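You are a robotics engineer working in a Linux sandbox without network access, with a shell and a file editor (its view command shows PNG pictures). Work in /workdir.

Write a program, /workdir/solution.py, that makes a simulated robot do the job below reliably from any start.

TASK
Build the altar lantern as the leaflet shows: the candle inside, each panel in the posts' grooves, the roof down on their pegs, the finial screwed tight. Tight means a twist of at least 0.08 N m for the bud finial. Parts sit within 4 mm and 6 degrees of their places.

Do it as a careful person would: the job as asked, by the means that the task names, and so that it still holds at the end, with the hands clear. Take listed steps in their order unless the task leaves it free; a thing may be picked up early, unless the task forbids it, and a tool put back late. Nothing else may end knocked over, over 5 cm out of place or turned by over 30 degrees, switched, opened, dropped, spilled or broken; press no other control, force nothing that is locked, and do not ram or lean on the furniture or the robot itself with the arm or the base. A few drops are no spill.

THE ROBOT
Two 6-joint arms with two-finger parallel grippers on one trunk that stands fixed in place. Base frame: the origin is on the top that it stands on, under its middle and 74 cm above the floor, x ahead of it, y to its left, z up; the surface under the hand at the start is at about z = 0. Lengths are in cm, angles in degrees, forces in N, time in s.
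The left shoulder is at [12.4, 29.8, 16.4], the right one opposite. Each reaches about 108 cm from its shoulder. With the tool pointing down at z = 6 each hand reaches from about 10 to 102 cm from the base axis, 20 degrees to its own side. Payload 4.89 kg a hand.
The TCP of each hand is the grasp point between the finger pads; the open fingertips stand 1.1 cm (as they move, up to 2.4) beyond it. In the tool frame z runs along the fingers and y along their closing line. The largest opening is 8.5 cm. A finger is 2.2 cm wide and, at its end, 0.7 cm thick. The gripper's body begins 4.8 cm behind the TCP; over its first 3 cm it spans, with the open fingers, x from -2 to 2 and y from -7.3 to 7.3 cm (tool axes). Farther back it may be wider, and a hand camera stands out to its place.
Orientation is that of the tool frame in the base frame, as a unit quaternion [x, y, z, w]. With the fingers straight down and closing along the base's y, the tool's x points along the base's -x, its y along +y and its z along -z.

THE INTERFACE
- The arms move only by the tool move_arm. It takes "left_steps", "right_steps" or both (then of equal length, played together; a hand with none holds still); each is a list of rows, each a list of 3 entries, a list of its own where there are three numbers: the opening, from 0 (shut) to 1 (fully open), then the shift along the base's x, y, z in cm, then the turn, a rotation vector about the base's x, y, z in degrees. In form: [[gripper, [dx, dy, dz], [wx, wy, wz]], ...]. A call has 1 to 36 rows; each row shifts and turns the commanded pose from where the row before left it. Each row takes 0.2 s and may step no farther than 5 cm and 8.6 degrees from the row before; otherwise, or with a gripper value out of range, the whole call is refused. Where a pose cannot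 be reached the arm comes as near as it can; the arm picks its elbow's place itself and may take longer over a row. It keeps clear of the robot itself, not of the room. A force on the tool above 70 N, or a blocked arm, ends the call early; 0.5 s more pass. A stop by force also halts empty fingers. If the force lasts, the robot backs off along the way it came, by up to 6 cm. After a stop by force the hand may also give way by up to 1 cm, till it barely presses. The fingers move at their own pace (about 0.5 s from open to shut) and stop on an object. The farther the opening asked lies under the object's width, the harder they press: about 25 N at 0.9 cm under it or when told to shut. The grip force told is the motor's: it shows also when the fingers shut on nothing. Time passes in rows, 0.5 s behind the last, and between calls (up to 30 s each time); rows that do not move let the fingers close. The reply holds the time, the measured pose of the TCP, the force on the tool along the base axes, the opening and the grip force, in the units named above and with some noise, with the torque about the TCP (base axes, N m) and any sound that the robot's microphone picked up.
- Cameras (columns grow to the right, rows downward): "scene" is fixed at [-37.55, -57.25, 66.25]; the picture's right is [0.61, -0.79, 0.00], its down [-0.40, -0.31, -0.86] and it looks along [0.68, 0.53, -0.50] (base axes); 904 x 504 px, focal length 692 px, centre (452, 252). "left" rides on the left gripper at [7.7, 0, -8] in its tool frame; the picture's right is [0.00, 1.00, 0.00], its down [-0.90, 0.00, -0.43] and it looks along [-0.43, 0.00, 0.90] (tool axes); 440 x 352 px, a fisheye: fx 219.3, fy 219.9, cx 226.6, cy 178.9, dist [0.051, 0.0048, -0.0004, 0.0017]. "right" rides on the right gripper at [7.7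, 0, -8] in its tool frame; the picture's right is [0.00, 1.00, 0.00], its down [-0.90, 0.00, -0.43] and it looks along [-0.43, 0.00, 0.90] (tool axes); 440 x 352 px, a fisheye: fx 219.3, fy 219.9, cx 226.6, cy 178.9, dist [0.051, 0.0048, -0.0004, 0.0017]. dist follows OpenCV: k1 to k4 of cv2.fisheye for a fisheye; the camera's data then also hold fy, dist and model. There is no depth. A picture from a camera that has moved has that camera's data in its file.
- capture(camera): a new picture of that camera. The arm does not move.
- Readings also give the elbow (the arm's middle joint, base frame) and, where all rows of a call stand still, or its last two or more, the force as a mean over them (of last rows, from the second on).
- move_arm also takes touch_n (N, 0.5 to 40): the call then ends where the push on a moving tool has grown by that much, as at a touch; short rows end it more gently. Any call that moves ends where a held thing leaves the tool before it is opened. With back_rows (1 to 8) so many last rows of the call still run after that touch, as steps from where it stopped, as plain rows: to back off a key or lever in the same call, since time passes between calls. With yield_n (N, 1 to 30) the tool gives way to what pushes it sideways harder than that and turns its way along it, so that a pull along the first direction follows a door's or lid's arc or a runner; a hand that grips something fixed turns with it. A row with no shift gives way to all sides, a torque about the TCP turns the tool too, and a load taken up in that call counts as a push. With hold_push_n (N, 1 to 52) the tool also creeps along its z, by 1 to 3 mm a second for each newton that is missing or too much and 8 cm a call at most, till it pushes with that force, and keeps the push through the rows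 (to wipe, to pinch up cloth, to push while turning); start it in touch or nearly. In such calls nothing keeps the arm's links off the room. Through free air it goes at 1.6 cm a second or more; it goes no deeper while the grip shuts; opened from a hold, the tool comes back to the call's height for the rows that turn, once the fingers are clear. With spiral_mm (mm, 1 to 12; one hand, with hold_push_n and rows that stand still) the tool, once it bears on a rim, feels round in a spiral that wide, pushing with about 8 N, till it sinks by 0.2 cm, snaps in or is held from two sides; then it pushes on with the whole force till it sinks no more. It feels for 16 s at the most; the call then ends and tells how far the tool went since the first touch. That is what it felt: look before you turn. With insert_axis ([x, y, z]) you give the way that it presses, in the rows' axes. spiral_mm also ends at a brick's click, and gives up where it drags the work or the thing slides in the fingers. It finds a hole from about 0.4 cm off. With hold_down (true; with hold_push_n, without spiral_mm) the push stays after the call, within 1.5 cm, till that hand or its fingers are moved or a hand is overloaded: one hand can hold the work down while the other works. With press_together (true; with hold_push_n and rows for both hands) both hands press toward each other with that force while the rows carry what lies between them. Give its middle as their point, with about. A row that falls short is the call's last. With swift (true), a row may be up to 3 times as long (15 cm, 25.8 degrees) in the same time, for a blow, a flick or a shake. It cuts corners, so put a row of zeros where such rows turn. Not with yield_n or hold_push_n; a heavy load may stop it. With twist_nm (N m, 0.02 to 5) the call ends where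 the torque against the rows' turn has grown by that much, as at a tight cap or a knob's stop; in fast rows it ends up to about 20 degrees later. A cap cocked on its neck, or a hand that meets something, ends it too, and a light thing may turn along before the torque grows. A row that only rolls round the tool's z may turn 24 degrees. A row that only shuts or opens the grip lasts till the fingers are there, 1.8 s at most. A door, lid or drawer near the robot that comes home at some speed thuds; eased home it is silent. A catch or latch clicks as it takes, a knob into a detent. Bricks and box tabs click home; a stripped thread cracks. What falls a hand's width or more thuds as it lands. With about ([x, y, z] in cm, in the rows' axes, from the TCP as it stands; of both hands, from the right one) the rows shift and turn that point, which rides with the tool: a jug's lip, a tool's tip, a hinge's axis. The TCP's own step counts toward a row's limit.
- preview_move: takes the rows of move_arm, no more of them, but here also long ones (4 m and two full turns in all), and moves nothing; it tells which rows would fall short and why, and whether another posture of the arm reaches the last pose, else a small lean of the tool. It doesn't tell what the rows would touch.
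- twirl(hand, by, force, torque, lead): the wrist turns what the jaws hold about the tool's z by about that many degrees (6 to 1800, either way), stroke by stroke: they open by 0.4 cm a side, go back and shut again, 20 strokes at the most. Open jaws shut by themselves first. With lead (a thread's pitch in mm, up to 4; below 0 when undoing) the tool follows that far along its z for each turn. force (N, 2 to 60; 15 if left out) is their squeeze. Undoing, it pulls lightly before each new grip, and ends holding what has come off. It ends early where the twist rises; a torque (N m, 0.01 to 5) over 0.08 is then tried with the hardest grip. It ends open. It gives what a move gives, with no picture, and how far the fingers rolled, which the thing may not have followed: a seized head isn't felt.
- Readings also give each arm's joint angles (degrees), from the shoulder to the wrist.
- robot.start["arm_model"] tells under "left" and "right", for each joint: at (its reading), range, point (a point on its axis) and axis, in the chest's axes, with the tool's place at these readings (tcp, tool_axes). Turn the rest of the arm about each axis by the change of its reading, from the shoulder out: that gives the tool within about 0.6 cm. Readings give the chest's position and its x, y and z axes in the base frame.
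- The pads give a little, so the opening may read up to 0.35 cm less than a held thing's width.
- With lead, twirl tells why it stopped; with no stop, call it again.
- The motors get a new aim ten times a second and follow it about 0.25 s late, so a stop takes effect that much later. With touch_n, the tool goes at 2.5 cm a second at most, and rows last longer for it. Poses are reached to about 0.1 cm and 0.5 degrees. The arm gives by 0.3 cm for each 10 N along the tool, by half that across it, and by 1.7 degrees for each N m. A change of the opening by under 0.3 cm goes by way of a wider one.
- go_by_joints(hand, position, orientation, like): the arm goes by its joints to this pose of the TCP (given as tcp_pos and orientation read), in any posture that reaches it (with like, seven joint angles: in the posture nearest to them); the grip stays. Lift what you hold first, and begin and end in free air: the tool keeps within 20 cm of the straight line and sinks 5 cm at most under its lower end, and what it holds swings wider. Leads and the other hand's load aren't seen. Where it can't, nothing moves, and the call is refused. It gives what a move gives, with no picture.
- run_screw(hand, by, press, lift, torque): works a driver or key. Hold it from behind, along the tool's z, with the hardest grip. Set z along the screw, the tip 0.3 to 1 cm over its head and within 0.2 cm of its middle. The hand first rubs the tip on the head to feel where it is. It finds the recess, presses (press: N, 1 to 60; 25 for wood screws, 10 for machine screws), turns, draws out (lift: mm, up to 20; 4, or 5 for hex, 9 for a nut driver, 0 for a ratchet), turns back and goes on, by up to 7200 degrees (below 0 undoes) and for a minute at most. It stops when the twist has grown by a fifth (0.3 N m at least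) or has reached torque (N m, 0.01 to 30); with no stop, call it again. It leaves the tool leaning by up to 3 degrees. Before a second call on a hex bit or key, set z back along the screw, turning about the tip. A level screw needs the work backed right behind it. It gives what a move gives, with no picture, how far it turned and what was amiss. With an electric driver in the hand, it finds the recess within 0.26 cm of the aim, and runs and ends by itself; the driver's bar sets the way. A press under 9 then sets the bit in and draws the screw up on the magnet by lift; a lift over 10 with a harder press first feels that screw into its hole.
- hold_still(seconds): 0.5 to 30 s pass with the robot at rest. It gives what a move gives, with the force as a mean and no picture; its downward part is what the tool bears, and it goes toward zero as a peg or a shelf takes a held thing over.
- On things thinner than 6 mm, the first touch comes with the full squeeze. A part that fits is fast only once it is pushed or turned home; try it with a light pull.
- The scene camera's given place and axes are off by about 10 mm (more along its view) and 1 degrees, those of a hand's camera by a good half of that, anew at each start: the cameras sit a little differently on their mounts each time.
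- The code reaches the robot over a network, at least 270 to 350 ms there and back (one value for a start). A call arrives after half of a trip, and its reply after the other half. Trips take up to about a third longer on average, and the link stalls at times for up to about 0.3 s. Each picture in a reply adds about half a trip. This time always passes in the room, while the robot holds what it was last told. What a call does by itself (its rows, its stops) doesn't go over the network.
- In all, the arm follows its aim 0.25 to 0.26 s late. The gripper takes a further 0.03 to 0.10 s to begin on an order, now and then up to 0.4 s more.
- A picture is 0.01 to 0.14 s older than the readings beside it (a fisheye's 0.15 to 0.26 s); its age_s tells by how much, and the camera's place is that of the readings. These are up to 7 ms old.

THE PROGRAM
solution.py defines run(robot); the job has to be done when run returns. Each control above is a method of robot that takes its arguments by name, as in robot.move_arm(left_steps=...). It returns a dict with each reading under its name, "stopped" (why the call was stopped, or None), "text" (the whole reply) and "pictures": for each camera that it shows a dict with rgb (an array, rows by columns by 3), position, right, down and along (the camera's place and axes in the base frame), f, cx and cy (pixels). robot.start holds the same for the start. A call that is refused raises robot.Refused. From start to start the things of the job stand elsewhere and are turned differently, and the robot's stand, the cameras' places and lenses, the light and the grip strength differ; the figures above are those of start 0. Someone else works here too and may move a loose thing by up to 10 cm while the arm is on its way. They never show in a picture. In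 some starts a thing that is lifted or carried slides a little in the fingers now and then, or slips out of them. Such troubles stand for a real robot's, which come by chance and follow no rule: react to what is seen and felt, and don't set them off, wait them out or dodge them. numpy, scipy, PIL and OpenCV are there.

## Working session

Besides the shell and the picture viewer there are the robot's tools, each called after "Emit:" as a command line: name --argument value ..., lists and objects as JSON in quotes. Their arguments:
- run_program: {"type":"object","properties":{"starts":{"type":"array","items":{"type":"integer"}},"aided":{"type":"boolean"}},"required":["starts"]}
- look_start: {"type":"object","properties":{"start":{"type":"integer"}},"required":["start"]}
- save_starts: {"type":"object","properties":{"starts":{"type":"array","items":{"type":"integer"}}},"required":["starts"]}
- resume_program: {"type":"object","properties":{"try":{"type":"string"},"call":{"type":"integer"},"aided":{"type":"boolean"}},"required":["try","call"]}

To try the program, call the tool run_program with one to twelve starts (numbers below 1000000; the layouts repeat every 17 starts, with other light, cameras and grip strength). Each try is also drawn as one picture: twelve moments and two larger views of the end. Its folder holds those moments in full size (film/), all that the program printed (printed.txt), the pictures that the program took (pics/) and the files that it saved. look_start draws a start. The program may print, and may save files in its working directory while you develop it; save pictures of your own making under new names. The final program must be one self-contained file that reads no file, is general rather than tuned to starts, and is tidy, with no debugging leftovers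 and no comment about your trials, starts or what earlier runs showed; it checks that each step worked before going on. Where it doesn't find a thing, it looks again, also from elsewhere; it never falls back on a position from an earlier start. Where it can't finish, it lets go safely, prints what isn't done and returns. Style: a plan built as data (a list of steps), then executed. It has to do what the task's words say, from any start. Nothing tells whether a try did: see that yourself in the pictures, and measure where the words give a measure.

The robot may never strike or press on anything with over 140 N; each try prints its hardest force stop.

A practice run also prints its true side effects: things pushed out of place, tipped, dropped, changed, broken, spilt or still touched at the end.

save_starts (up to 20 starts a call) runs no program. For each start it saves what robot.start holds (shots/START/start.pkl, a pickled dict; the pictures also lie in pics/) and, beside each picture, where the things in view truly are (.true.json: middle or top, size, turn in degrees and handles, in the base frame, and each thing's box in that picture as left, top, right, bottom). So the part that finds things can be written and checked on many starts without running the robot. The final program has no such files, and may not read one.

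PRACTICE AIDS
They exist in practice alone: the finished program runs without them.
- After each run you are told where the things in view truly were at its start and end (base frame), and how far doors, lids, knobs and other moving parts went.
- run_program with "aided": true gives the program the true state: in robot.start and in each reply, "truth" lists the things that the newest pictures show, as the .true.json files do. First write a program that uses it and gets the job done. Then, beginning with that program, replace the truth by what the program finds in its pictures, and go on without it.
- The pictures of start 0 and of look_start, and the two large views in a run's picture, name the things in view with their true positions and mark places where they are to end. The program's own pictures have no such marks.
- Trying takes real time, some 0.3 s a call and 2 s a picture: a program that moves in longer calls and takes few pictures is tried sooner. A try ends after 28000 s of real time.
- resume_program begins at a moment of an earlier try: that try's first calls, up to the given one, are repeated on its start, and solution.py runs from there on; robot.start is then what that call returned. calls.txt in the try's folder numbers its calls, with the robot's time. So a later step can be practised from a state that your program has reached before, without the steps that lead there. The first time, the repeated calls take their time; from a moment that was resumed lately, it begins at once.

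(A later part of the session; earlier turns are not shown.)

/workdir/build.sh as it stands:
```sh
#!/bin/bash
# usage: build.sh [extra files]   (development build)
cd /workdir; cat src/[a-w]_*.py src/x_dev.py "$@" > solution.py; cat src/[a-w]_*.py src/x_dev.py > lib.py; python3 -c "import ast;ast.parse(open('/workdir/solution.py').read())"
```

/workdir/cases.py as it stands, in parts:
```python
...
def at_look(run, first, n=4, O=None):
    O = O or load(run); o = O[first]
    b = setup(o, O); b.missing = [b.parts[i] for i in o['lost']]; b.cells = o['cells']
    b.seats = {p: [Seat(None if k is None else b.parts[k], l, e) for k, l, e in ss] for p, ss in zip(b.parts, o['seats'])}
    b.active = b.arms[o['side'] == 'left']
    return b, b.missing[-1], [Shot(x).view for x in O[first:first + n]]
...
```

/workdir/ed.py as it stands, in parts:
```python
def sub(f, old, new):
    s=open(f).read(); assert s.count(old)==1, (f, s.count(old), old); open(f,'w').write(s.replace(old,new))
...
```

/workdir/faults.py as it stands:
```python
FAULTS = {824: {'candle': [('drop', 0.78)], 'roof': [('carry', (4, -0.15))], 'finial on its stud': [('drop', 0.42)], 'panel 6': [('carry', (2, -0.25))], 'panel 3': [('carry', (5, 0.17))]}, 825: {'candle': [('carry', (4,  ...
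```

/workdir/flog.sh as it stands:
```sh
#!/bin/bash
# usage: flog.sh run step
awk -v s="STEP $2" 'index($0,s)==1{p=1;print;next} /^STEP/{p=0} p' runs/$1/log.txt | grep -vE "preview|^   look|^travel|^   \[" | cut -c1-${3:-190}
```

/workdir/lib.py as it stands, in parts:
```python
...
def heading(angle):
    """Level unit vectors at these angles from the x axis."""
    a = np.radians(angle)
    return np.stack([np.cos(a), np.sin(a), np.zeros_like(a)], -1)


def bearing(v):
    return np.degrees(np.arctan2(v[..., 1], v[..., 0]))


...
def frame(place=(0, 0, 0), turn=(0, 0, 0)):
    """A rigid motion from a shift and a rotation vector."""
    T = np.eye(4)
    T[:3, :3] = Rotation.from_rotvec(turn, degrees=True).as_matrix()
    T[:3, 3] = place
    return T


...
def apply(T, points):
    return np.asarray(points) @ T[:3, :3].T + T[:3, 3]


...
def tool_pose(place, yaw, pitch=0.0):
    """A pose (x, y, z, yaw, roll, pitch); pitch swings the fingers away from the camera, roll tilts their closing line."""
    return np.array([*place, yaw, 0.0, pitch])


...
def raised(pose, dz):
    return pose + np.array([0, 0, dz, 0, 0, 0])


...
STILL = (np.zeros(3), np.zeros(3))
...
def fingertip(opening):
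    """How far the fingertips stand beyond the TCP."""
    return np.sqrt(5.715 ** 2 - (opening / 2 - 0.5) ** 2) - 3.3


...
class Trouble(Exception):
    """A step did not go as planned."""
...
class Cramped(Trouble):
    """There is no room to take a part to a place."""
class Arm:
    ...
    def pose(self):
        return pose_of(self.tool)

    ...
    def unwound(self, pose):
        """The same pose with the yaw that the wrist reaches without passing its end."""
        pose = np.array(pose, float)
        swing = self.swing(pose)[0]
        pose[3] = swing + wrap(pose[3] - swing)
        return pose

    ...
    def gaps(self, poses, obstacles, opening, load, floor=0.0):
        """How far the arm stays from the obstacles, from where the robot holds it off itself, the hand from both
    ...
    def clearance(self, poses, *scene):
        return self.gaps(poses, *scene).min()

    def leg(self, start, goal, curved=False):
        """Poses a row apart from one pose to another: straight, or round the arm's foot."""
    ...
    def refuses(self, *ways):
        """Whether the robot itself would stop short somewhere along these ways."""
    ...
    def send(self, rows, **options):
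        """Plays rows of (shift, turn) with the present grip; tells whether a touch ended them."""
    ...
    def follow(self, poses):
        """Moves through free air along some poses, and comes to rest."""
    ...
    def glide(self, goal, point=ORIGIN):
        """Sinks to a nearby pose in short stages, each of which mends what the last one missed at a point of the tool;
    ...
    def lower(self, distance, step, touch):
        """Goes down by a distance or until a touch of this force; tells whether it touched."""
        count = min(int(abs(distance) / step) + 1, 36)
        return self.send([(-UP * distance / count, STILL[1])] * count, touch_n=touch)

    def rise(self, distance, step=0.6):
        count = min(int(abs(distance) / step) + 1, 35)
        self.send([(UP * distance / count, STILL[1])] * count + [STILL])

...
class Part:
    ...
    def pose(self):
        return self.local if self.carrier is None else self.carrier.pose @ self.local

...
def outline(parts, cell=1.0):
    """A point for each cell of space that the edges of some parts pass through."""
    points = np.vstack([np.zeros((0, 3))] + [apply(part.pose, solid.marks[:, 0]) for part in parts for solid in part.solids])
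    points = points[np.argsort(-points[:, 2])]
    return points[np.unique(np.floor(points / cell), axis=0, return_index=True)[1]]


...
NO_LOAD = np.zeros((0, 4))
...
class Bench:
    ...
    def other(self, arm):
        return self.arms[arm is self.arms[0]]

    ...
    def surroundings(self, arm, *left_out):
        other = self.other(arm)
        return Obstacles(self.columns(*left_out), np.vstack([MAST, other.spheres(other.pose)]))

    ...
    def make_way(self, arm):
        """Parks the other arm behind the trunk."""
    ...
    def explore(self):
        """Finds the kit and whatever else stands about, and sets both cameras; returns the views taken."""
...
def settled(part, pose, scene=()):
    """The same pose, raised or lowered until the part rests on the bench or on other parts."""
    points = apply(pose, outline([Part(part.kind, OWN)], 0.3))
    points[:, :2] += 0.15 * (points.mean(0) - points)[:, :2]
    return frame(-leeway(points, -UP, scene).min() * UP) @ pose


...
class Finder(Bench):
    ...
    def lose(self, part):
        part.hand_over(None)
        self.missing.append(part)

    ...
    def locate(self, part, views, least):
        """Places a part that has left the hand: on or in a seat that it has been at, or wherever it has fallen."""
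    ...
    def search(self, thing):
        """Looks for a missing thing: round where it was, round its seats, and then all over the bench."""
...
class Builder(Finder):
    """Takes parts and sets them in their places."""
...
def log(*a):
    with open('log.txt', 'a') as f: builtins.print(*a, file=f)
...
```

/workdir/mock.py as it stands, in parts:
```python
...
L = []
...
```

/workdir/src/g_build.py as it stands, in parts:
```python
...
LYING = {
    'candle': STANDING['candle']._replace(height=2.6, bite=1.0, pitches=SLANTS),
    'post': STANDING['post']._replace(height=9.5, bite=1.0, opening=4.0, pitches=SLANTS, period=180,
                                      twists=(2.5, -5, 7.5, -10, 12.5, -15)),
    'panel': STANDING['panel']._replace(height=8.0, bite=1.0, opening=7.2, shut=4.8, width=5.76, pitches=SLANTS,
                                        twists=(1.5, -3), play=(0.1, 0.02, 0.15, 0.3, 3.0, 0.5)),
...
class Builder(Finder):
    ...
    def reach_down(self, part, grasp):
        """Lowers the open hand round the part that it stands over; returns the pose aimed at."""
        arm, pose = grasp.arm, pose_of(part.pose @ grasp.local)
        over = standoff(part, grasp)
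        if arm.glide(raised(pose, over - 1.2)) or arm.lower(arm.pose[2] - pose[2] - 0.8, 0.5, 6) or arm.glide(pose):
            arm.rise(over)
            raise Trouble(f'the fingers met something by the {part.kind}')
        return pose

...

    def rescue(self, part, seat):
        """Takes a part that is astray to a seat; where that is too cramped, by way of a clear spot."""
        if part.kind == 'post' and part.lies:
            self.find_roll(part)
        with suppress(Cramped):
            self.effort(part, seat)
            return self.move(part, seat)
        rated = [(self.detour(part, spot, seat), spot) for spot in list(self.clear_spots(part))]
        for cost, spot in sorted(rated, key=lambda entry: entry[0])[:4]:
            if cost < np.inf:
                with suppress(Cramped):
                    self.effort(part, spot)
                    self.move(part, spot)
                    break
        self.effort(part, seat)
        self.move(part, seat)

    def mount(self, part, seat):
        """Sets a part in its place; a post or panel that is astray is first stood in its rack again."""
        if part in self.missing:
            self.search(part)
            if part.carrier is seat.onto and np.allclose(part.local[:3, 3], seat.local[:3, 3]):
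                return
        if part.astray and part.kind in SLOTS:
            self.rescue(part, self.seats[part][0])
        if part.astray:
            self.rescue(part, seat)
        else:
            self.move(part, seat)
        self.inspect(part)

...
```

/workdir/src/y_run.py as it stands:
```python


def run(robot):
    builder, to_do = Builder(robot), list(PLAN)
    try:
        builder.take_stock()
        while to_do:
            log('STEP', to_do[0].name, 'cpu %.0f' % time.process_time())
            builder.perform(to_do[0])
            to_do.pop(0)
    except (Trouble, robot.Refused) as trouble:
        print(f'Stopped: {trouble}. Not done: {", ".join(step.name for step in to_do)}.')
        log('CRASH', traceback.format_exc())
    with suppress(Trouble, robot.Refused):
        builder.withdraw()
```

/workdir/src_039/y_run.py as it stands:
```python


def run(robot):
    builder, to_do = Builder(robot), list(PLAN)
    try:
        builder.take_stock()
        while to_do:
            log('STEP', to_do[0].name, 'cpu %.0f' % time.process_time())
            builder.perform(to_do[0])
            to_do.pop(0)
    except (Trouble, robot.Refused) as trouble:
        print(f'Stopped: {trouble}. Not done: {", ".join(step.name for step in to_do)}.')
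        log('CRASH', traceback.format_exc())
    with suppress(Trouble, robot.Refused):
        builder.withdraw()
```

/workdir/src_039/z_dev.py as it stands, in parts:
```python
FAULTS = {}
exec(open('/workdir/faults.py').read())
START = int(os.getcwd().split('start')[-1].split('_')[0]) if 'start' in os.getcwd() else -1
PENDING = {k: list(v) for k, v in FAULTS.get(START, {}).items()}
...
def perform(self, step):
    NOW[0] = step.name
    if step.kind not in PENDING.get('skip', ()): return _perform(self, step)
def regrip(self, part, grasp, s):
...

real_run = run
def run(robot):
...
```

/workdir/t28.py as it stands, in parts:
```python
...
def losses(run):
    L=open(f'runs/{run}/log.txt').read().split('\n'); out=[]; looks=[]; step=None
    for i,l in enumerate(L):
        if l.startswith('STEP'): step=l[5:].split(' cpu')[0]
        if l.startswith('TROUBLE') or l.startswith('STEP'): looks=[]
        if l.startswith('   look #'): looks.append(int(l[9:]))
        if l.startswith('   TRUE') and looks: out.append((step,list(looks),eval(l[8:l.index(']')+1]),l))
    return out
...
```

```bash
cd /workdir; for r in 824 829; do echo == $r; ./flog.sh 040_start$r "candle" | cut -c1-230 | head -70; done
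```

```text
== 824
STEP candle cpu 25
grasps [('l', array([-60.,   0.]), 0, -3.0), ('l', array([-90.,   0.]), 30, -2.9), ('l', array([-60.,   0.]), 30, -2.9)] 495
approach left [-60.   0.] 0 room 2.5 2.5
sight candle 0.97 57 [-0.04  0.02  0.    0.    0.    0.12]
sight roof 0.82 101 [-0.04  0.02  0.    0.    0.    0.18]
sight finial 0.00 0 [ 0.  0.  0.  0.  0. -0.]
held candle [0.63 0.48 0.31 0.22 0.26 0.21 0.21] foot [ 0.08  0.   -0.08] turn [ 0.    0.22 -0.  ]
INJECT candle ('drop', 0.78)
TROUBLE it slipped out of the fingers
locate seats [0.15, 0.5]
locate trial 0.37 [28.68 -9.42  2.05] [0. 0. 1.] True
locate trial 0.4 [27.75 -9.22  1.92] [ 0.11 -0.99  0.  ] True
locate trial 0.36 [27.95 -9.68  1.92] [ 0.46 -0.89  0.  ] True
locate trial 0.38 [28.5  -8.71  1.92] [ 0.88 -0.47 -0.  ] True
locate trial 0.97 [28.44 -9.39  1.92] [0.95 0.3  0.  ] True
locate trial 0.97 [28.44 -9.39  1.92] [0.95 0.31 0.  ] True
locate trial 0.39 [28.38 -9.19  1.92] [0.68 0.73 0.  ] True
locate trial 0.34 [28.51 -9.42  3.4 ] [-0.12  0.99  0.  ] True
locate trial 0.41 [28.57 -9.24  3.39] [-0.35  0.94 -0.  ] True
locate trial 0.38 [28.53 -8.71  1.92] [-0.88  0.47  0.  ] True
locate trial 0.96 [28.5  -9.38  1.92] [-0.95 -0.3   0.  ] True
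locate trial 0.97 [28.5  -9.38  1.92] [-0.95 -0.31 -0.  ] True
locate trial 0.45 [28.36 -9.    1.92] [-0.72 -0.69  0.  ] True
locate trial 0.1 [71.17 23.13  2.05] [0. 0. 1.] True
locate trial 0.09 [71.31 23.13  1.92] [-0. -1.  0.] True
locate trial 0.09 [71.33 23.14  1.92] [ 0.5  -0.87  0.  ] True
locate trial 0.13 [71.3  22.99  1.92] [ 0.87 -0.5  -0.  ] True
locate trial 0.13 [71.13 23.27  1.92] [ 1.   -0.01  0.  ] True
locate trial 0.15 [71.19 22.99  1.92] [0.86 0.5  0.  ] True
locate trial 0.12 [71.37 23.07  1.92] [0.5  0.86 0.  ] True
locate trial 0.08 [71.3  23.13  1.92] [0. 1. 0.] True
locate trial 0.08 [71.32 23.15  1.92] [-0.5   0.87 -0.  ] True
locate trial 0.11 [71.25 23.07  1.92] [-0.87  0.5   0.  ] True
locate trial 0.13 [71.1  23.25  1.92] [-1.    0.01  0.  ] True
locate trial 0.15 [71.19 22.98  1.92] [-0.86 -0.5  -0.  ] True
locate trial 0.12 [71.37 23.06  1.92] [-0.5  -0.86  0.  ] True
locate trial 0.09 [71.88 24.61  2.05] [0. 0. 1.] True
locate trial 0.09 [72.   24.67  1.92] [ 0. -1.  0.] True
locate trial 0.14 [72.02 24.79  1.92] [ 0.51 -0.86  0.  ] True
locate trial 0.16 [71.79 24.66  1.92] [ 0.86 -0.51 -0.  ] True
locate trial 0.13 [71.82 24.62  1.92] [ 1. -0.  0.] True
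locate trial 0.13 [71.75 24.65  1.92] [0.87 0.5  0.  ] True
locate trial 0.13 [72.15 24.54  1.92] [0.51 0.86 0.  ] True
locate trial 0.09 [72.   24.67  1.92] [-0.  1.  0.] True
locate trial 0.14 [72.01 24.8   1.92] [-0.51  0.86 -0.  ] True
locate trial 0.16 [71.76 24.66  1.92] [-0.86  0.51  0.  ] True
locate trial 0.12 [71.82 24.62  1.92] [-1.  0.  0.] True
locate trial 0.11 [71.77 24.64  1.92] [-0.87 -0.5  -0.  ] True
locate trial 0.13 [72.12 24.54  1.92] [-0.5  -0.86  0.  ] True
LOCATE candle 0.97 [28.44 -9.39  1.92] [0.95 0.3  0.  ]
   TRUE [29.4, -9.0, 1.9] tilt 90 off 1.03 found carrier None
grasps [] 0
grasps [] 0
grasps [('l', array([ 0., 60.]), 30, 0.1), ('l', array([-180.,  -60.]), 120, 0.1), ('l', array([-180.,  -60.]), 60, 0.1)] 89
grasps [] 0
grasps [('l', array([-180.,  -60.]), 120, -0.1), ('l', array([-180.,  -60.]), 60, -0.1), ('l', array([-180.,  -60.]), 90, -0.0)] 70
grasps [] 0
grasps [('l', array([-180.,  -75.]), 90, 3.9), ('l', array([-180.,  -75.]), 60, 4.0), ('l', array([-180.,  -75.]), 30, 4.0)] 4
grasps [] 0
grasps [] 0
grasps [('l', array([-180.,  -90.]), 30, 5.1)] 1
grasps [] 0
grasps [('l', array([-180.,  -90.]), 30, 4.8)] 1
grasps [] 0
grasps [] 0
grasps [] 0
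grasps [] 0
grasps [('r', array([-180.,  -60.]), 120, 1.5), ('r', array([-180.,  -60.]), 240, 1.5), ('r', array([-180.,  -60.]), 210, 1.5)] 17
grasps [] 0
grasps [('l', array([ 0., 60.]), 240, -0.0), ('l', array([ 0., 60.]), 210, 0.1), ('l', array([ 0., 60.]), 30, 0.4)] 33
== 829
STEP candle cpu 24
grasps [('l', array([0., 0.]), 300, -2.6), ('l', array([0., 0.]), 330, -2.5), ('l', array([0., 0.]), 270, -2.5)] 171
approach left [0. 0.] 300 room 2.5 2.5
sight candle 1.00 56 [-0.04  0.02 -0.    0.    0.    0.22]
sight roof 0.83 165 [ 0.01 -0.02  0.    0.    0.   -0.17]
held candle [0.83 0.67 0.28 0.26 0.27 0.26 0.29] foot [ 0.06  0.01 -0.12] turn [0.   0.34 0.  ]
INJECT candle ('carry', (2, 0.28))
   dropped at [43.22 14.24 14.68 -4.47 -0.11  0.23] None
TROUBLE it slipped out of the fingers
locate seats [0.13, 0.46]
locate trial 0.44 [45.1   4.98  2.05] [0. 0. 1.] True
locate trial 0.36 [45.92  5.    2.22] [ 0.05 -1.    0.  ] True
locate trial 0.94 [45.25  4.69  1.92] [ 0.77 -0.64  0.  ] True
locate trial 0.94 [45.25  4.69  1.92] [ 0.77 -0.63 -0.  ] True
locate trial 0.66 [45.26  4.67  1.92] [ 0.87 -0.49  0.  ] True
locate trial 0.36 [45.17  5.29  1.92] [0.8 0.6 0. ] True
locate trial 0.42 [44.79  4.84  1.92] [0.61 0.79 0.  ] True
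locate trial 0.38 [45.95  4.95  2.17] [-0.05  1.    0.  ] True
locate trial 0.91 [45.29  4.65  1.92] [-0.77  0.64 -0.  ] True
locate trial 0.9 [45.29  4.65  1.92] [-0.78  0.63  0.  ] True
locate trial 0.61 [45.29  4.72  2.2 ] [-0.88  0.48  0.  ] True
locate trial 0.37 [45.24  5.38  2.19] [-0.78 -0.62 -0.  ] True
locate trial 0.43 [44.77  4.85  1.96] [-0.61 -0.79  0.  ] True
locate trial 0.24 [ 1.73 38.44  2.05] [0. 0. 1.] True
locate trial 0.07 [ 1.78 38.57  1.92] [-0. -1.  0.] True
locate trial 0.19 [ 1.81 38.55  1.92] [ 0.5  -0.86  0.  ] True
locate trial 0.2 [ 1.71 38.44  1.92] [ 0.86 -0.5  -0.  ] True
locate trial 0.11 [ 1.74 38.48  1.92] [ 1. -0.  0.] True
locate trial 0.18 [ 1.78 38.61  1.92] [0.87 0.5  0.  ] True
locate trial 0.16 [ 1.72 38.47  1.92] [0.5  0.87 0.  ] True
locate trial 0.08 [ 1.78 38.57  1.92] [0. 1. 0.] True
locate trial 0.2 [ 1.83 38.58  1.92] [-0.5   0.86 -0.  ] True
locate trial 0.21 [ 1.72 38.45  1.92] [-0.86  0.5   0.  ] True
locate trial 0.12 [ 1.74 38.48  1.92] [-1.  0.  0.] True
locate trial 0.18 [ 1.77 38.57  1.92] [-0.87 -0.5  -0.  ] True
locate trial 0.12 [ 1.73 38.47  1.92] [-0.5  -0.87  0.  ] True
locate trial 0.69 [24.71 50.23  4.45] [0. 0. 1.] True
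locate trial 0.22 [25.48 50.75  4.16] [-0.01 -1.    0.  ] True
locate trial 0.5 [24.62 50.35  4.32] [ 0.51 -0.86  0.  ] True
locate trial 0.22 [25.34 50.52  4.29] [ 0.86 -0.51 -0.  ] True
locate trial 0.29 [25.53 50.86  4.06] [ 1.   -0.02  0.  ] True
locate trial 0.32 [24.87 50.27  3.75] [0.89 0.46 0.  ] True
locate trial 0.39 [25.31 50.32  3.74] [0.51 0.86 0.  ] True
locate trial 0.21 [25.35 50.88  4.12] [-0.  1.  0.] True
locate trial 0.51 [24.71 50.21  4.28] [-0.52  0.85 -0.  ] True
locate trial 0.37 [25.3  50.58  4.25] [-0.86  0.51  0.  ] True
locate trial 0.28 [25.48 50.91  4.04] [-1.    0.02  0.  ] True
locate trial 0.2 [24.97 50.36  3.74] [-0.88 -0.48 -0.  ] True
locate trial 0.42 [25.42 50.46  3.75] [-0.5  -0.86  0.  ] True
LOCATE candle 0.94 [45.25  4.69  1.92] [ 0.77 -0.64  0.  ]
   TRUE [46.0, 4.1, 1.9] tilt 90 off 0.95 found carrier None
grasps [('l', array([-60.,  60.]), 60, 4.0), ('l', array([-60.,  60.]), 240, 4.1), ('l', array([-60.,  60.]), 120, 4.1)] 13
grasps [('l', array([-60.,  60.]), 60, 4.0), ('l', array([-60.,  60.]), 240, 4.1), ('l', array([-60.,  60.]), 120, 4.1)] 13
approach left [-60.  60.] 60 room 2.5 2.5
sight candle 0.56 45 [ 0.06  0.04 -0.02 -0.11  0.19 -0.  ]
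sight roof 0.91 200 [ 0.04 -0.01  0.    0.    0.    0.09]
TROUBLE the fingers met something by the candle
grasps [('l', array([-60.,  60.]), 60, 4.0), ('l', array([-60.,  60.]), 240, 4.1), ('l', array([-60.,  60.]), 120, 4.2)] 13
grasps [('l', array([-60.,  60.]), 60, 4.0), ('l', array([-60.,  60.]), 240, 4.1), ('l', array([-60.,  60.]), 120, 4.2)] 13
approach left [-60.  60.] 60 room 2.5 2.5
sight candle 0.59 45 [ 0.01  0.    0.02  0.01 -0.02 -0.  ]
sight roof 0.89 202 [ 0.02 -0.01  0.    0.    0.   -0.02]
TROUBLE the fingers met something by the candle
grasps [('l', array([-60.,  60.]), 60, 4.0), ('l', array([-60.,  60.]), 240, 4.1), ('l', array([-60.,  60.]), 120, 4.2)] 13
grasps [('l', array([-60.,  60.]), 60, 4.0), ('l', array([-60.,  60.]), 240, 4.1), ('l', array([-60.,  60.]), 120, 4.2)] 13
approach left [-60.  60.] 60 room 2.5 2.5
sight candle 0.64 57 [-0.01 -0.01 -0.02 -0.03  0.06 -0.  ]
sight roof 0.90 198 [-0.01  0.01  0.    0.    0.   -0.01]
TROUBLE the fingers met something by the candle
grasps [('l', array([-60.,  60.]), 60, 4.0), ('l', array([-60.,  60.]), 240, 4.1), ('l', array([-60.,  60.]), 120, 4.2)] 13
```

View /workdir/runs/040_start824/film.png

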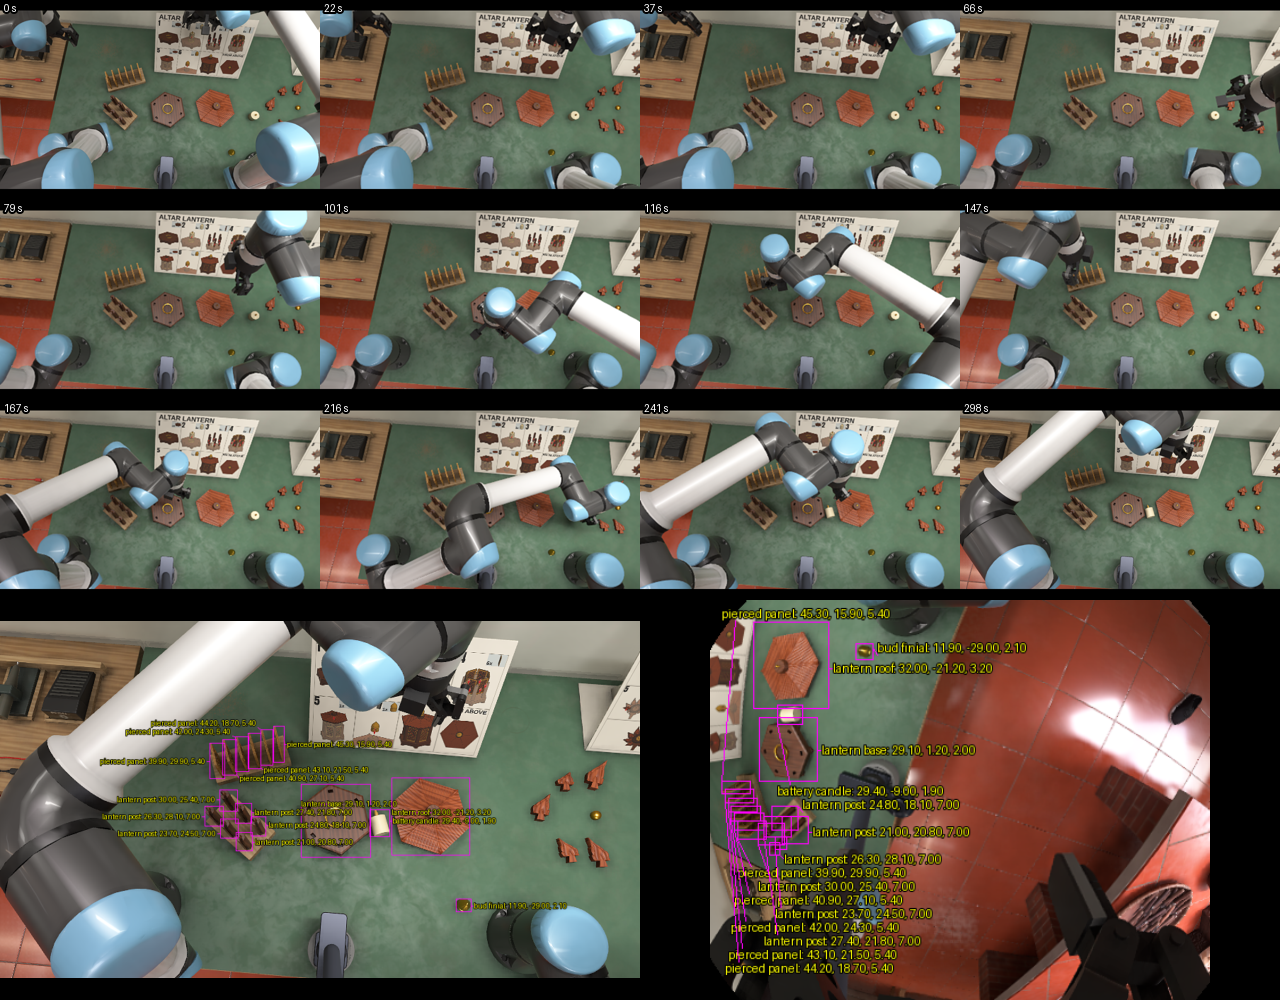

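View /workdir/runs/040_start829/film.png

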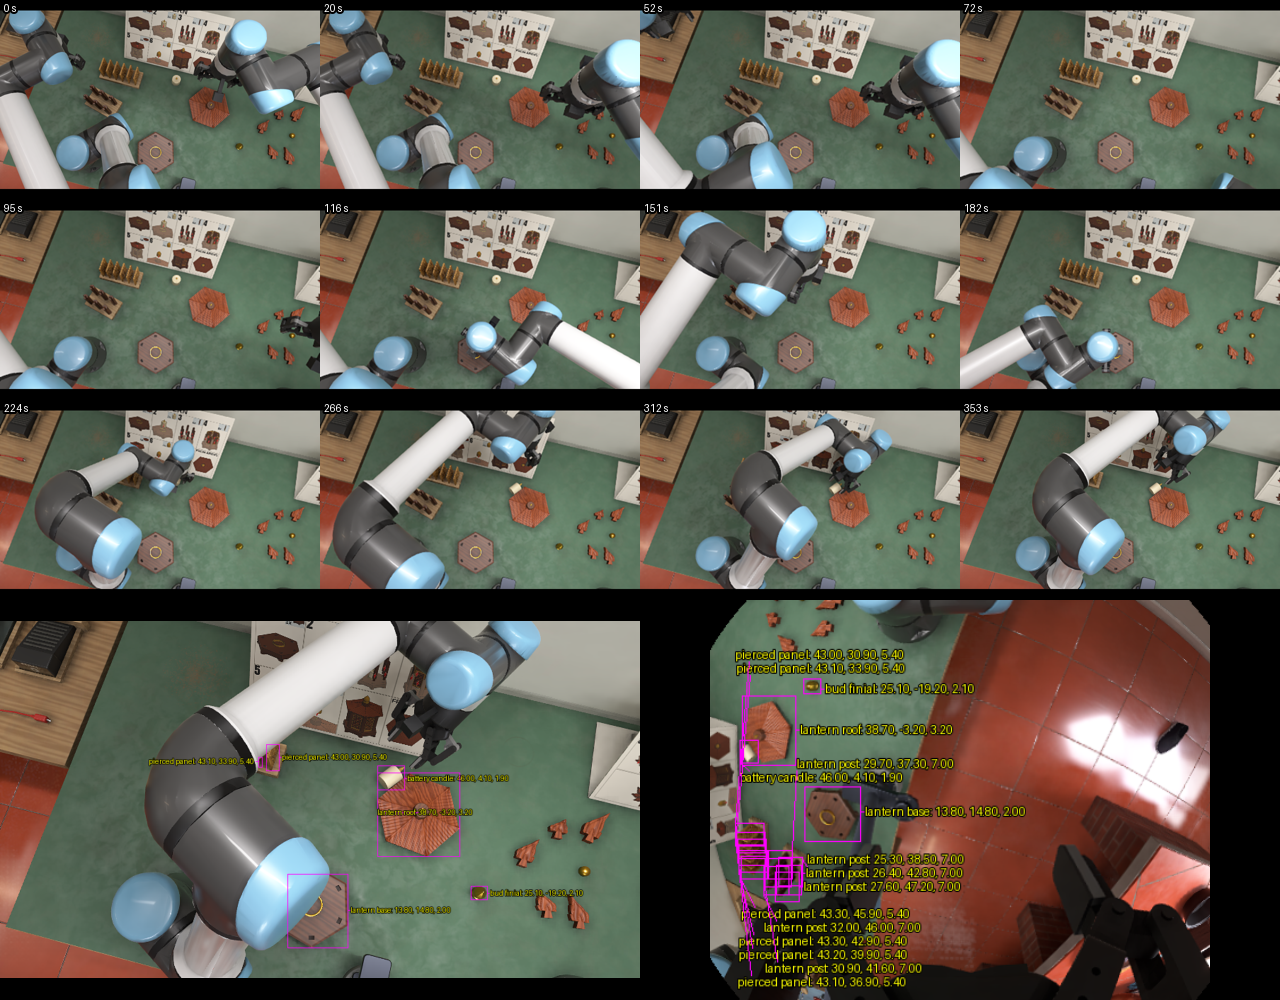

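```bash
cd /workdir; cat flog.sh; grep -n "TROUBLE the fingers met" runs/040_start829/log.txt | head -2; n=$(grep -n "TROUBLE the fingers met" runs/040_start829/log.txt | head -1 | cut -d: -f1); sed -n "$((n-14)),$((n))p" runs/040_start829/log.txt | cut -c1-260; echo; grep -n "no clear way" -B12 -A8 runs/040_start827/log.txt | cut -c1-220 | head -60
```

```text
#!/bin/bash
# usage: flog.sh run step
awk -v s="STEP $2" 'index($0,s)==1{p=1;print;next} /^STEP/{p=0} p' runs/$1/log.txt | grep -vE "preview|^   look|^travel|^   \[" | cut -c1-${3:-190}
206:TROUBLE the fingers met something by the candle
221:TROUBLE the fingers met something by the candle
approach left [-60.  60.] 60 room 2.5 2.5
   preview every row is in reach
   [279] l 28r  pose=[ 45.71   4.42   7.68 -39.95  -0.12 -30.19] miss=[1.14 0.21 0.04] F=[-0.1 -0.6 -0.1] w=6.02 g=0.1  
   look #36
sight candle 0.56 45 [ 0.06  0.04 -0.02 -0.11  0.19 -0.  ]
sight roof 0.91 200 [ 0.04 -0.01  0.    0.    0.    0.09]
   [281] l 2r {'touch_n': 6} pose=[ 45.71   4.4    7.32 -39.44  -0.09 -30.14] miss=[ 1.41 -0.5  -0.56] F=[-0.1 -0.5 -1.1] w=6.02 g=0.0  
   [282] l 2r {'touch_n': 6} pose=[ 45.6    4.48   7.12 -39.44  -0.09 -30.14] miss=[ 0.93 -0.32  0.25] F=[-1.   0.7 -0.6] w=6.02 g=0.0  
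   [284] l 2r {'touch_n': 6} pose=[ 45.6    4.49   6.78 -39.44  -0.09 -30.14] miss=[ 0.67 -0.19  0.07] F=[-0.8 -0.1  0.1] w=6.02 g=0.1  
   [285] l 2r {'touch_n': 6} pose=[ 45.69   4.51   6.48 -39.44  -0.09 -30.14] miss=[1.31 0.12 0.11] F=[0.2 0.4 0.1] w=6.02 g=0.1  
   [286] l 2r {'touch_n': 6} pose=[ 45.62   4.4    6.47 -39.44  -0.09 -30.14] miss=[ 1.07 -0.72  0.04] F=[-0.3  0.2  0.1] w=6.02 g=0.2  
   [288] l 2r {'touch_n': 6} pose=[ 45.59   4.48   6.44 -39.44  -0.09 -30.14] miss=[ 0.66 -0.53 -0.31] F=[ 0.2 -0.9 -0.1] w=6.02 g=0.0  
   [290] l 7r {'touch_n': 6} pose=[ 45.62   4.46   3.95 -39.53  -0.16 -30.23] miss=[ 0.96 -0.73  5.  ] F=[ 0.5 -0.5 -0.1] w=6.02 g=0.4 stopped in row 7 (left hand): the force on the tool changed by as much as was asked; the commanded pose now lies on the row's
   [293] l 10r  pose=[ 45.61   4.45   8.94 -39.42  -0.13 -30.24] miss=[ 0.86 -0.83 -0.67] F=[ 0.7 -0.1  0.6] w=6.02 g=0.2  
TROUBLE the fingers met something by the candle

219-held candle [0.49 0.39 0.39] foot [ 0.02  0.   -0.03] turn [-0.   0.4  0. ]
220-PROBE candle [0. 0. 0.]
221-   [311] r 3r {'touch_n': 6} pose=[15.55  6.65  4.74 78.55  0.07 -0.09] miss=[ 0.6   0.28 -0.26] F=[0.5 0.5 0.4] w=3.74 g=42.6  
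222-   [312] r 3r {'touch_n': 6} pose=[15.57  6.64  4.14 78.55  0.07 -0.09] miss=[ 1.04  0.3  -0.62] F=[-0.6 -0.5  0.4] w=3.74 g=43.1  
223-   [314] r 3r {'touch_n': 6} pose=[15.39  6.65  3.59 78.55  0.07 -0.09] miss=[-0.36  0.43 -0.65] F=[ 0.8  0.2 -0.2] w=3.74 g=42.8  
224-   [315] r 3r {'touch_n': 6} pose=[15.58  6.52  3.12 78.55  0.07 -0.09] miss=[ 0.5  -0.76  0.1 ] F=[-0.3 -0.4  0.1] w=3.74 g=43.1  
225-   [317] r 2r {'touch_n': 6} pose=[15.54  6.64  3.01 78.55  0.07 -0.09] miss=[ 0.58 -0.49 -0.41] F=[-0.3  0.3 -0.4] w=3.74 g=42.6  
226-   [319] r 7r {'touch_n': 4} pose=[15.47  6.69  2.41 78.55  0.07 -0.09] miss=[-0.12  0.01  1.21] F=[ 0.1 -0.8  0.7] w=3.74 g=43.2 stopped in row 7 (right hand): the force on the tool changed by as much as was asked; 
227-ENTRY True foot mm [0.43 0.59 0.64]
228-HOME True foot mm [0.43 0.59 0.64]
229-   [320] r 2r  pose=[15.47  6.7   2.41 78.55  0.07 -0.09] miss=[-0.12  0.11  0.  ] F=[-0.8  0.4 -0.3] w=6.06 g=0.0  
230-   [323] r 7r  pose=[15.55  6.6   7.62 78.55  0.07 -0.09] miss=[ 0.68 -0.89 -0.96] F=[0.3 0.7 0.1] w=6.06 g=0.1  
231:TROUBLE the right arm has no clear way
232-grasps [] 0
233-grasps [] 0
234-grasps [] 0
235-grasps [] 0
236-grasps [('r', array([-90., -75.]), 60, 4.1), ('r', array([-90., -75.]), 240, 4.3)] 2
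237-grasps [('r', array([90., 90.]), 0, 0.3), ('r', array([90., 90.]), 330, 4.5), ('r', array([ 90., 105.]), 330, 5.7)] 5
238-grasps [('r', array([-90., -75.]), 240, 0.5), ('r', array([-90., -75.]), 60, 3.9)] 2
239-grasps [('r', array([90., 90.]), 0, 0.5), ('l', array([90., 90.]), 330, 6.4), ('l', array([ 90., 105.]), 0, 7.3)] 3
```

```bash
cd /workdir; cp -r src src_040; python3 - <<'E'
from ed import *
G='src/g_build.py'
sub(G,'''    def rescue(self, part, seat):
''','''    def escapes(self, part):
        """Shifts over the bench that bring a lying part into the open without meeting anything, best first."""
        scene, edges = self.scene(part), outline([part])[:, :2]
        columns, cells = cKDTree(self.columns(part)[:, :2]), cKDTree(self.cells)
        height, rated = settled(part, part.pose, scene)[2, 3], []
        for way in heading(np.arange(0, 360, 15)):
            for length in np.arange(0.5, 10.1, 0.5):
                if settled(part, frame(length * way) @ part.pose, scene)[2, 3] > height + 0.1:
                    break
                there = edges + length * way[:2]
                room = columns.query(there)[0].min()
                if length % 2 == 0 and room > 2 and cells.query(there)[0].max() < 1:
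                    rated.append((0.15 * length - min(room, 6), length * way))
        return [shift for _, shift in sorted(rated, key=lambda entry: entry[0])]

    def drag(self, part):
        """Sets the fingertips on a part that lies hemmed in and draws it into the open, if a hand can get at it."""
        opening, shifts = 0.45 * LYING[part.kind].width, self.escapes(part)
        x, y, z = apply(part.pose, part.middle)
        top = outline([part])[:, 2].max()
        for arm in (self.active, self.other(self.active)) if shifts else ():
            self.make_way(arm)
            arm.grip, scene = opening, (self.surroundings(arm, part), opening, NO_LOAD)
            for shift, turn in itertools.product(shifts[:12], (0, 180)):
                first = arm.unwound(tool_pose((x, y, top + fingertip(opening)), bearing(part.pose[:3, 2]) + turn))
                stroke = arm.leg(first, first + tool_pose(shift, 0))
                room, there = self.way(arm, raised(first, 3)) if arm.clearance(stroke, *scene) > -0.5 else (0, None)
                if room > 0.5 and not arm.refuses(there, stroke):
                    log('DRAG', arm.side, first, shift, room, arm.gaps(stroke, *scene))
                    arm.follow(there)
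                    self.lose(part)
                    if not arm.glide(raised(first, 0.8)) and arm.lower(top - z + 1, 0.2, 3):
                        arm.send([(shift / 20, STILL[1])] * 20, hold_push_n=4, insert_axis=[0, 0, -1])
                        part.local = frame(shift) @ part.local
                    return arm.rise(4)

    def rescue(self, part, seat):
''')
sub(G,'''        if part in self.missing:
            self.search(part)
            if part.carrier is seat.onto and''','''        if part in self.put_off and part.lies and part.kind in LYING and part not in self.missing:
            self.drag(part)
        if part in self.missing:
            self.search(part)
            if part.carrier is seat.onto and''')
sub(G,"raise Trouble(f'the fingers met something","raise Cramped(f'the fingers met something")
E
cat t28.py; ./build.sh src/y_run.py src/z_dev.py
```

```text
from cases import *
def losses(run):
    L=open(f'runs/{run}/log.txt').read().split('\n'); out=[]; looks=[]; step=None
    for i,l in enumerate(L):
        if l.startswith('STEP'): step=l[5:].split(' cpu')[0]
        if l.startswith('TROUBLE') or l.startswith('STEP'): looks=[]
        if l.startswith('   look #'): looks.append(int(l[9:]))
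        if l.startswith('   TRUE') and looks: out.append((step,list(looks),eval(l[8:l.index(']')+1]),l))
    return out
if __name__=='__main__':
    rows=[]
    for a in sys.argv[1:]:
        run,k=a.split(':'); step,looks,c,l=losses(run)[int(k)]; print(a,step,looks,l)
        b,part,V=at_look(run,looks[0],len(looks))
        rows.append(np.hstack([crop(v,np.ascontiguousarray(v.raw[:,:,::-1]),c,w=120,h=100,z=3) for v in (V*4)[:4]]))
    cv2.imwrite('view/a.png',np.vstack(rows))
```

```bash
cd /workdir; cat cases.py mock.py | head -80; cat > t42.py <<'E'
from t28 import *
import multiprocessing as mp
def one(a):
    run,(step,looks,c,l)=a
    n=len(looks) if len(looks)<5 or step.startswith(('post','panel')) else 4
    b,part,V=at_look(run,looks[-n],n); del L[:]; b.locate(part,V,0.75); p=apply(part.pose,part.middle)
    out=f"{run} {step} {l[8:].split('off')[0]} found {p} up {part.pose[2,2]:.3f} {'MISSING' if part in b.missing else ''}"
    if part in b.missing or not part.lies or part.kind=='roof': return out
    t=time.time(); e=b.escapes(part); out+=f'\n   {len(e)} escapes {e[:2]}'
    for arm in b.arms: arm.glide=lambda *a:True; arm.rise=lambda *a:None
    try: b.drag(part)
    except Trouble as x: out+=f' FAIL {x}'
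    return out+'\n   '+''.join(x for x in L if x.startswith('DRAG'))+' %.0fs'%(time.time()-t)
if __name__=='__main__':
    jobs=[(r.split('/')[-2],x) for a in sys.argv[1:] for r in sorted(glob.glob(f'runs/{a}*/explore.pkl')) for x in losses(r.split('/')[-2])[-1:]]
    with mp.Pool(2) as P:
        for r in P.imap(one,jobs): print(r,flush=True)
E
OMP_NUM_THREADS=1 timeout 560 python3 t42.py 040_start824 040_start829 038 039
```

```text
"""Cases of lost parts: name -> (builder, part, views, true centre)."""
from mock import *
from rv import Shot
import json
def cam(p):
    T = np.eye(4); T[:3, :3] = Rotation.from_matrix(np.transpose([p['right'], p['down'], p['along']])).as_matrix(); T[:3, 3] = p['position']; return T
def from_pics(run, twin, step, ks, width=1.7):
    O = load(twin); L = open(f'runs/{twin}/log.txt').read().split('STEP ' + step)[1]
    k = int(L.split('look #')[1].split()[0]); o = O[k]; b = setup(o, O); b.cells = o['cells']
    part = next(p for p in b.parts if p.kind == 'panel' and not p.rides_on(b.things['base']))
    b.seats[part] += [b.seats[part][0], Seat(b.things['base'], next(s.local for s in PLAN if s.name == step), 10)]
    b.lose(part)
    fs = sorted(glob.glob(f'runs/{run}/pics/*.png')); fs = [f for f in fs if not f.split('/')[-1].startswith('000')]
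    V = []
    for k in ks:
        p = json.load(open(fs[k][:-3] + 'json')); p['rgb'] = cv2.imread(fs[k])[:, :, ::-1]
        side = fs[k].split('_')[-1][:-4]; ref = [x for x in O if x['side'] == side][-1]; b.active = b.arms[side == 'left']
        v = View(p, cam(p) @ np.linalg.inv(cam(ref['pic'])) @ ref['tool'], Part('mount', ref['mount'], solids=[]), width, MAST); v.raw = p['rgb']; V.append(v)
    return b, part, V
def last_lost(run, n=4):
    O = load(run); first = len(O) - next(k for k in range(1, 999) if O[-k - 1]['lost'] != O[-1]['lost'])
    return at_look(run, first, n, O)
def at_look(run, first, n=4, O=None):
    O = O or load(run); o = O[first]
    b = setup(o, O); b.missing = [b.parts[i] for i in o['lost']]; b.cells = o['cells']
    b.seats = {p: [Seat(None if k is None else b.parts[k], l, e) for k, l, e in ss] for p, ss in zip(b.parts, o['seats'])}
    b.active = b.arms[o['side'] == 'left']
    return b, b.missing[-1], [Shot(x).view for x in O[first:first + n]]
CASES = {
 '329': lambda: (*from_pics('030_start329', '031_start329', 'panel 2', range(66, 70)), (30.7, 16.7, 7.0)),
 '325': lambda: (*from_pics('030_start325', '031_start325', 'panel 3', range(67, 71)), (36.5, 12.5, 2.5)),
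 '323': lambda: (*from_pics('030_start323', '031_start323', 'panel 1', range(60, 64)), (26, 2, 0.3)),
 '308': lambda: (*last_lost('024_start308'), (37.5, 25.6, 6.4)),
 '309': lambda: (*lost_state('024_start309'), (36.1, 14.3, 3.8)),
 '307': lambda: (*lost_state('023_start307'), (40.2, 2, 0.9)),
 '306': lambda: (*lost_state('024_start306'), (24.4, 0.7, 0.3)),
 'p306': lambda: (*lost_state('023_start306'), (31.3, 7.3, 1.4)),
 'p304': lambda: (*lost_state('023_start304'), (3.2, 5.9, 1.0)),
}
def crop(v, im, pt, w=120, h=100, z=2.6):
    return cv2.resize(cv2.getRectSubPix(im, (w, h), tuple(map(float, v.project(np.array(pt, float))))), None, fx=z, fy=z, interpolation=cv2.INTER_NEAREST)
def gray(a, lo, hi): return cv2.applyColorMap(np.clip((a - lo) / (hi - lo) * 255, 0, 255).astype(np.uint8), cv2.COLORMAP_TURBO)
# planning only: exact arms, places and clutter from a saved look of a dev run
import lib, pickle, sys, time, os, glob
from lib import *
from rv import load
L = []
lib.log = lambda *a: L.append(' '.join(map(str, a))); lib.trace = lambda *a: None
class Mock:
    Refused = KeyError
    def __init__(s, O):
        r = {}
        for k, p in (('left', O[7]['tool']), ('right', O[3]['tool'])):
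            r.update({k + '_tcp_pos': p[:3, 3], k + '_orientation': Rotation.from_matrix(p[:3, :3]).as_quat(), k + '_contact_force': [0, 0, 0], k + '_width': 8.5})
        s.start = dict(r, arm_model={'left': {'point': [[6, 42, 0]]}, 'right': {'point': [[6, -42, 0]]}}, stopped=None, text=''); s.now = dict(s.start); s.rows = 0
    def move_arm(s, **kw):
        k = 'left' if 'left_steps' in kw else 'right'
        p = np.array(s.now[k + '_tcp_pos'], float); R = Rotation.from_quat(s.now[k + '_orientation'])
        for g, d, w in kw[k + '_steps']: p += d; R = Rotation.from_rotvec(w, degrees=True) * R; s.rows += 1
        s.now = dict(s.now, **{k + '_tcp_pos': p, k + '_orientation': R.as_quat(), k + '_width': g * 8.5}); return s.now
    def preview_move(s, **kw): return s.now
def setup(o, O):
    b = Builder(Mock(O))
    for p, (k, l, c) in zip(b.parts, o['parts']):
        p.local = l.copy(); p.carrier = None if c is None else b.arms[o['side'] == 'left'].hand if c == 'hand' else b.parts[c]
    b.missing = []; b.clutter = o['clutter']
    R, Lf = b.arms; top = apply(b.things['base'].pose, 26 * UP)
    for a in b.arms: b.make_way(a); b.look = lambda a: 1; b.look_at(a, top - 23 * UP, 32, a.swing(tool_pose(top, 0))[0] + np.array([150, 170, 130, 110, 90, 0]))
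    return b
def lost_state(run, n=4):
    """The builder as it was at the first looks for a lost part, and those views."""
    from rv import Shot
    O = load(run); first = next(i for i, o in enumerate(O) if i > 28 and o['lost'] and (o['lost'][0] > 5 or o['seats'][o['lost'][0]])); o = O[first]
    b = setup(o, O); b.missing = [b.parts[i] for i in o['lost']]; b.cells = o['cells']
    b.seats = {p: [Seat(None if k is None else b.parts[k], l, e) for k, l, e in ss] for p, ss in zip(b.parts, o['seats'])}
    b.active = b.arms[o['side'] == 'left']
    return b, b.missing[0], [Shot(x).view for x in O[first:first + n]]
def final_state(run):
    O = load(run); o = O[-1]; b = setup(o, O); b.missing = [b.parts[i] for i in o['lost']]; b.cells = o['cells']
    b.seats = {p: [Seat(None if k is None else b.parts[k], l, e) for k, l, e in ss] for p, ss in zip(b.parts, o['seats'])}
040_start824 candle [29.4, -9.0, 1.9] tilt 90  found [28.44 -9.39  1.92] up 0.000 
   7 escapes [array([-9.66, -2.59,  0.  ]), array([-10.,   0.,   0.])]
   DRAG left [28.44 -9.39  6.24 17.64  0.    0.  ] [-9.66 -2.59  0.  ] 2.5 [ 3.85 19.99  0.88 36.5 ] 1s
040_start829 candle [46.0, 4.1, 1.9] tilt 90  found [45.25  4.69  1.92] up 0.000 
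   13 escapes [array([-2.59,  9.66,  0.  ]), array([-2.07,  7.73,  0.  ])]
   DRAG left [ 45.25   4.69   6.24 -39.8    0.     0.  ] [-2.59  9.66  0.  ] 2.5 [19.06 16.38  2.06 35.72] 1s
038_start812 post 6 [37.4, 45.6, 3.3] tilt 91  found [37.39 45.61  3.19] up 0.000 
   2 escapes [array([2.59, 9.66, 0.  ]), array([5.  , 8.66, 0.  ])]
    1s
038_start813 post 6 [31.7, 17.1, 1.0] tilt 90  found [31.72 17.14  1.  ] up 0.003 
   1 escapes [array([ -0., -10.,   0.])]
    1s
038_start814 post 6 [20.4, 12.1, 1.0] tilt 90  found [20.45 12.1   1.  ] up 0.010 
   21 escapes [array([1.55, 5.8 , 0.  ]), array([ 0., 10.,  0.])]
   DRAG left [ 20.45  12.1    4.46 -62.95   0.     0.  ] [1.55 5.8  0.  ] 2.5 [ 3.17  5.31 -0.37 10.28] 2s
038_start815 roof [42.1, -24.6, 3.2] tilt 0  found [ 42.12 -24.61   2.6 ] up 1.000 
039_start818 finial on its stud [42.1, 8.4, 1.3] tilt 90  found [42.07  8.45  1.35] up 0.000 
   20 escapes [array([-5.66, -5.66,  0.  ]), array([-7.07, -7.07,  0.  ])]
   DRAG right [42.07  8.45  5.11 92.21  0.    0.  ] [-5.66 -5.66  0.  ] 2.5 [ 4.4  19.43 -0.18 36.5 ] 2s
039_start819 roof [25.0, -24.3, 2.8] tilt 149  found [ 25.09 -24.61   3.21] up -0.858 
039_start820 roof [36.1, -2.6, 17.4] tilt 6  found [36.12 -2.65 16.85] up 0.994 
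039_start821 finial on its stud [28.5, -12.3, 1.3] tilt 92  found [ 28.5  -12.32   1.35] up 0.000 
   117 escapes [array([2., 0., 0.]), array([1.93, 0.52, 0.  ])]
   DRAG right [  28.5   -12.32    5.11 -114.14    0.      0.  ] [2. 0. 0.] 2.5 [20.22 11.97  3.52 22.2 ] 2s
039_start822 candle [20.6, -39.5, 1.9] tilt 90  found [ 20.5  -38.51   1.92] up 0.000 
   69 escapes [array([-3.86,  1.04,  0.  ]), array([-4.,  0.,  0.])]
   DRAG left [ 20.5  -38.51   6.24 -83.6    0.     0.  ] [-3.86  1.04  0.  ] 2.5 [ 2.02 21.99 -0.49 36.5 ] 2s
039_start823 roof [28.3, -4.7, 17.2] tilt 9  found [28.38 -4.73 16.64] up 0.988 
```

```bash
cd /workdir; python3 - <<'E'
from ed import *
sub('src/z_dev.py',"    if step.kind not in PENDING.get('skip', ()): return","    if step.kind not in PENDING.get('skip', ()) and step.name in PENDING.get('only', [step.name]): return")
sub('src/z_dev.py',"real_run = run","""_rescue = Builder.rescue
def rescue(self, part, seat):
    if PENDING.get('drag') and part.lies and part.kind in LYING and not getattr(part, 'dragged', 0):
        part.dragged = 1; self.drag(part)
        if part in self.missing: self.search(part)
    return _rescue(self, part, seat)
Builder.rescue = rescue

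real_run = run""")
F={824:{'only':['candle'],'candle':[('drop',0.78)]},829:{'only':['candle'],'candle':[('carry',(2,0.28))]},
 830:{'only':['post 1','panel 1','finial on its stud'],'drag':[1],'post 1':[('drop',0.6)],'panel 1':[('drop',0.55)],'finial on its stud':[('drop',0.3)]},
 831:{'only':['post 1','panel 1','finial on its stud'],'drag':[1],'post 1':[('drop',0.4)],'panel 1':[('drop',0.45)],'finial on its stud':[('drop',0.5)]}}
for s in (830,831): F[s]['only']=['post 1','post 2','panel 1','finial on its stud']
open('faults.py','w').write('FAULTS = '+repr(F)+'\n')
E
./build.sh src/y_run.py src/z_dev.py
```

```text
(no output)
```

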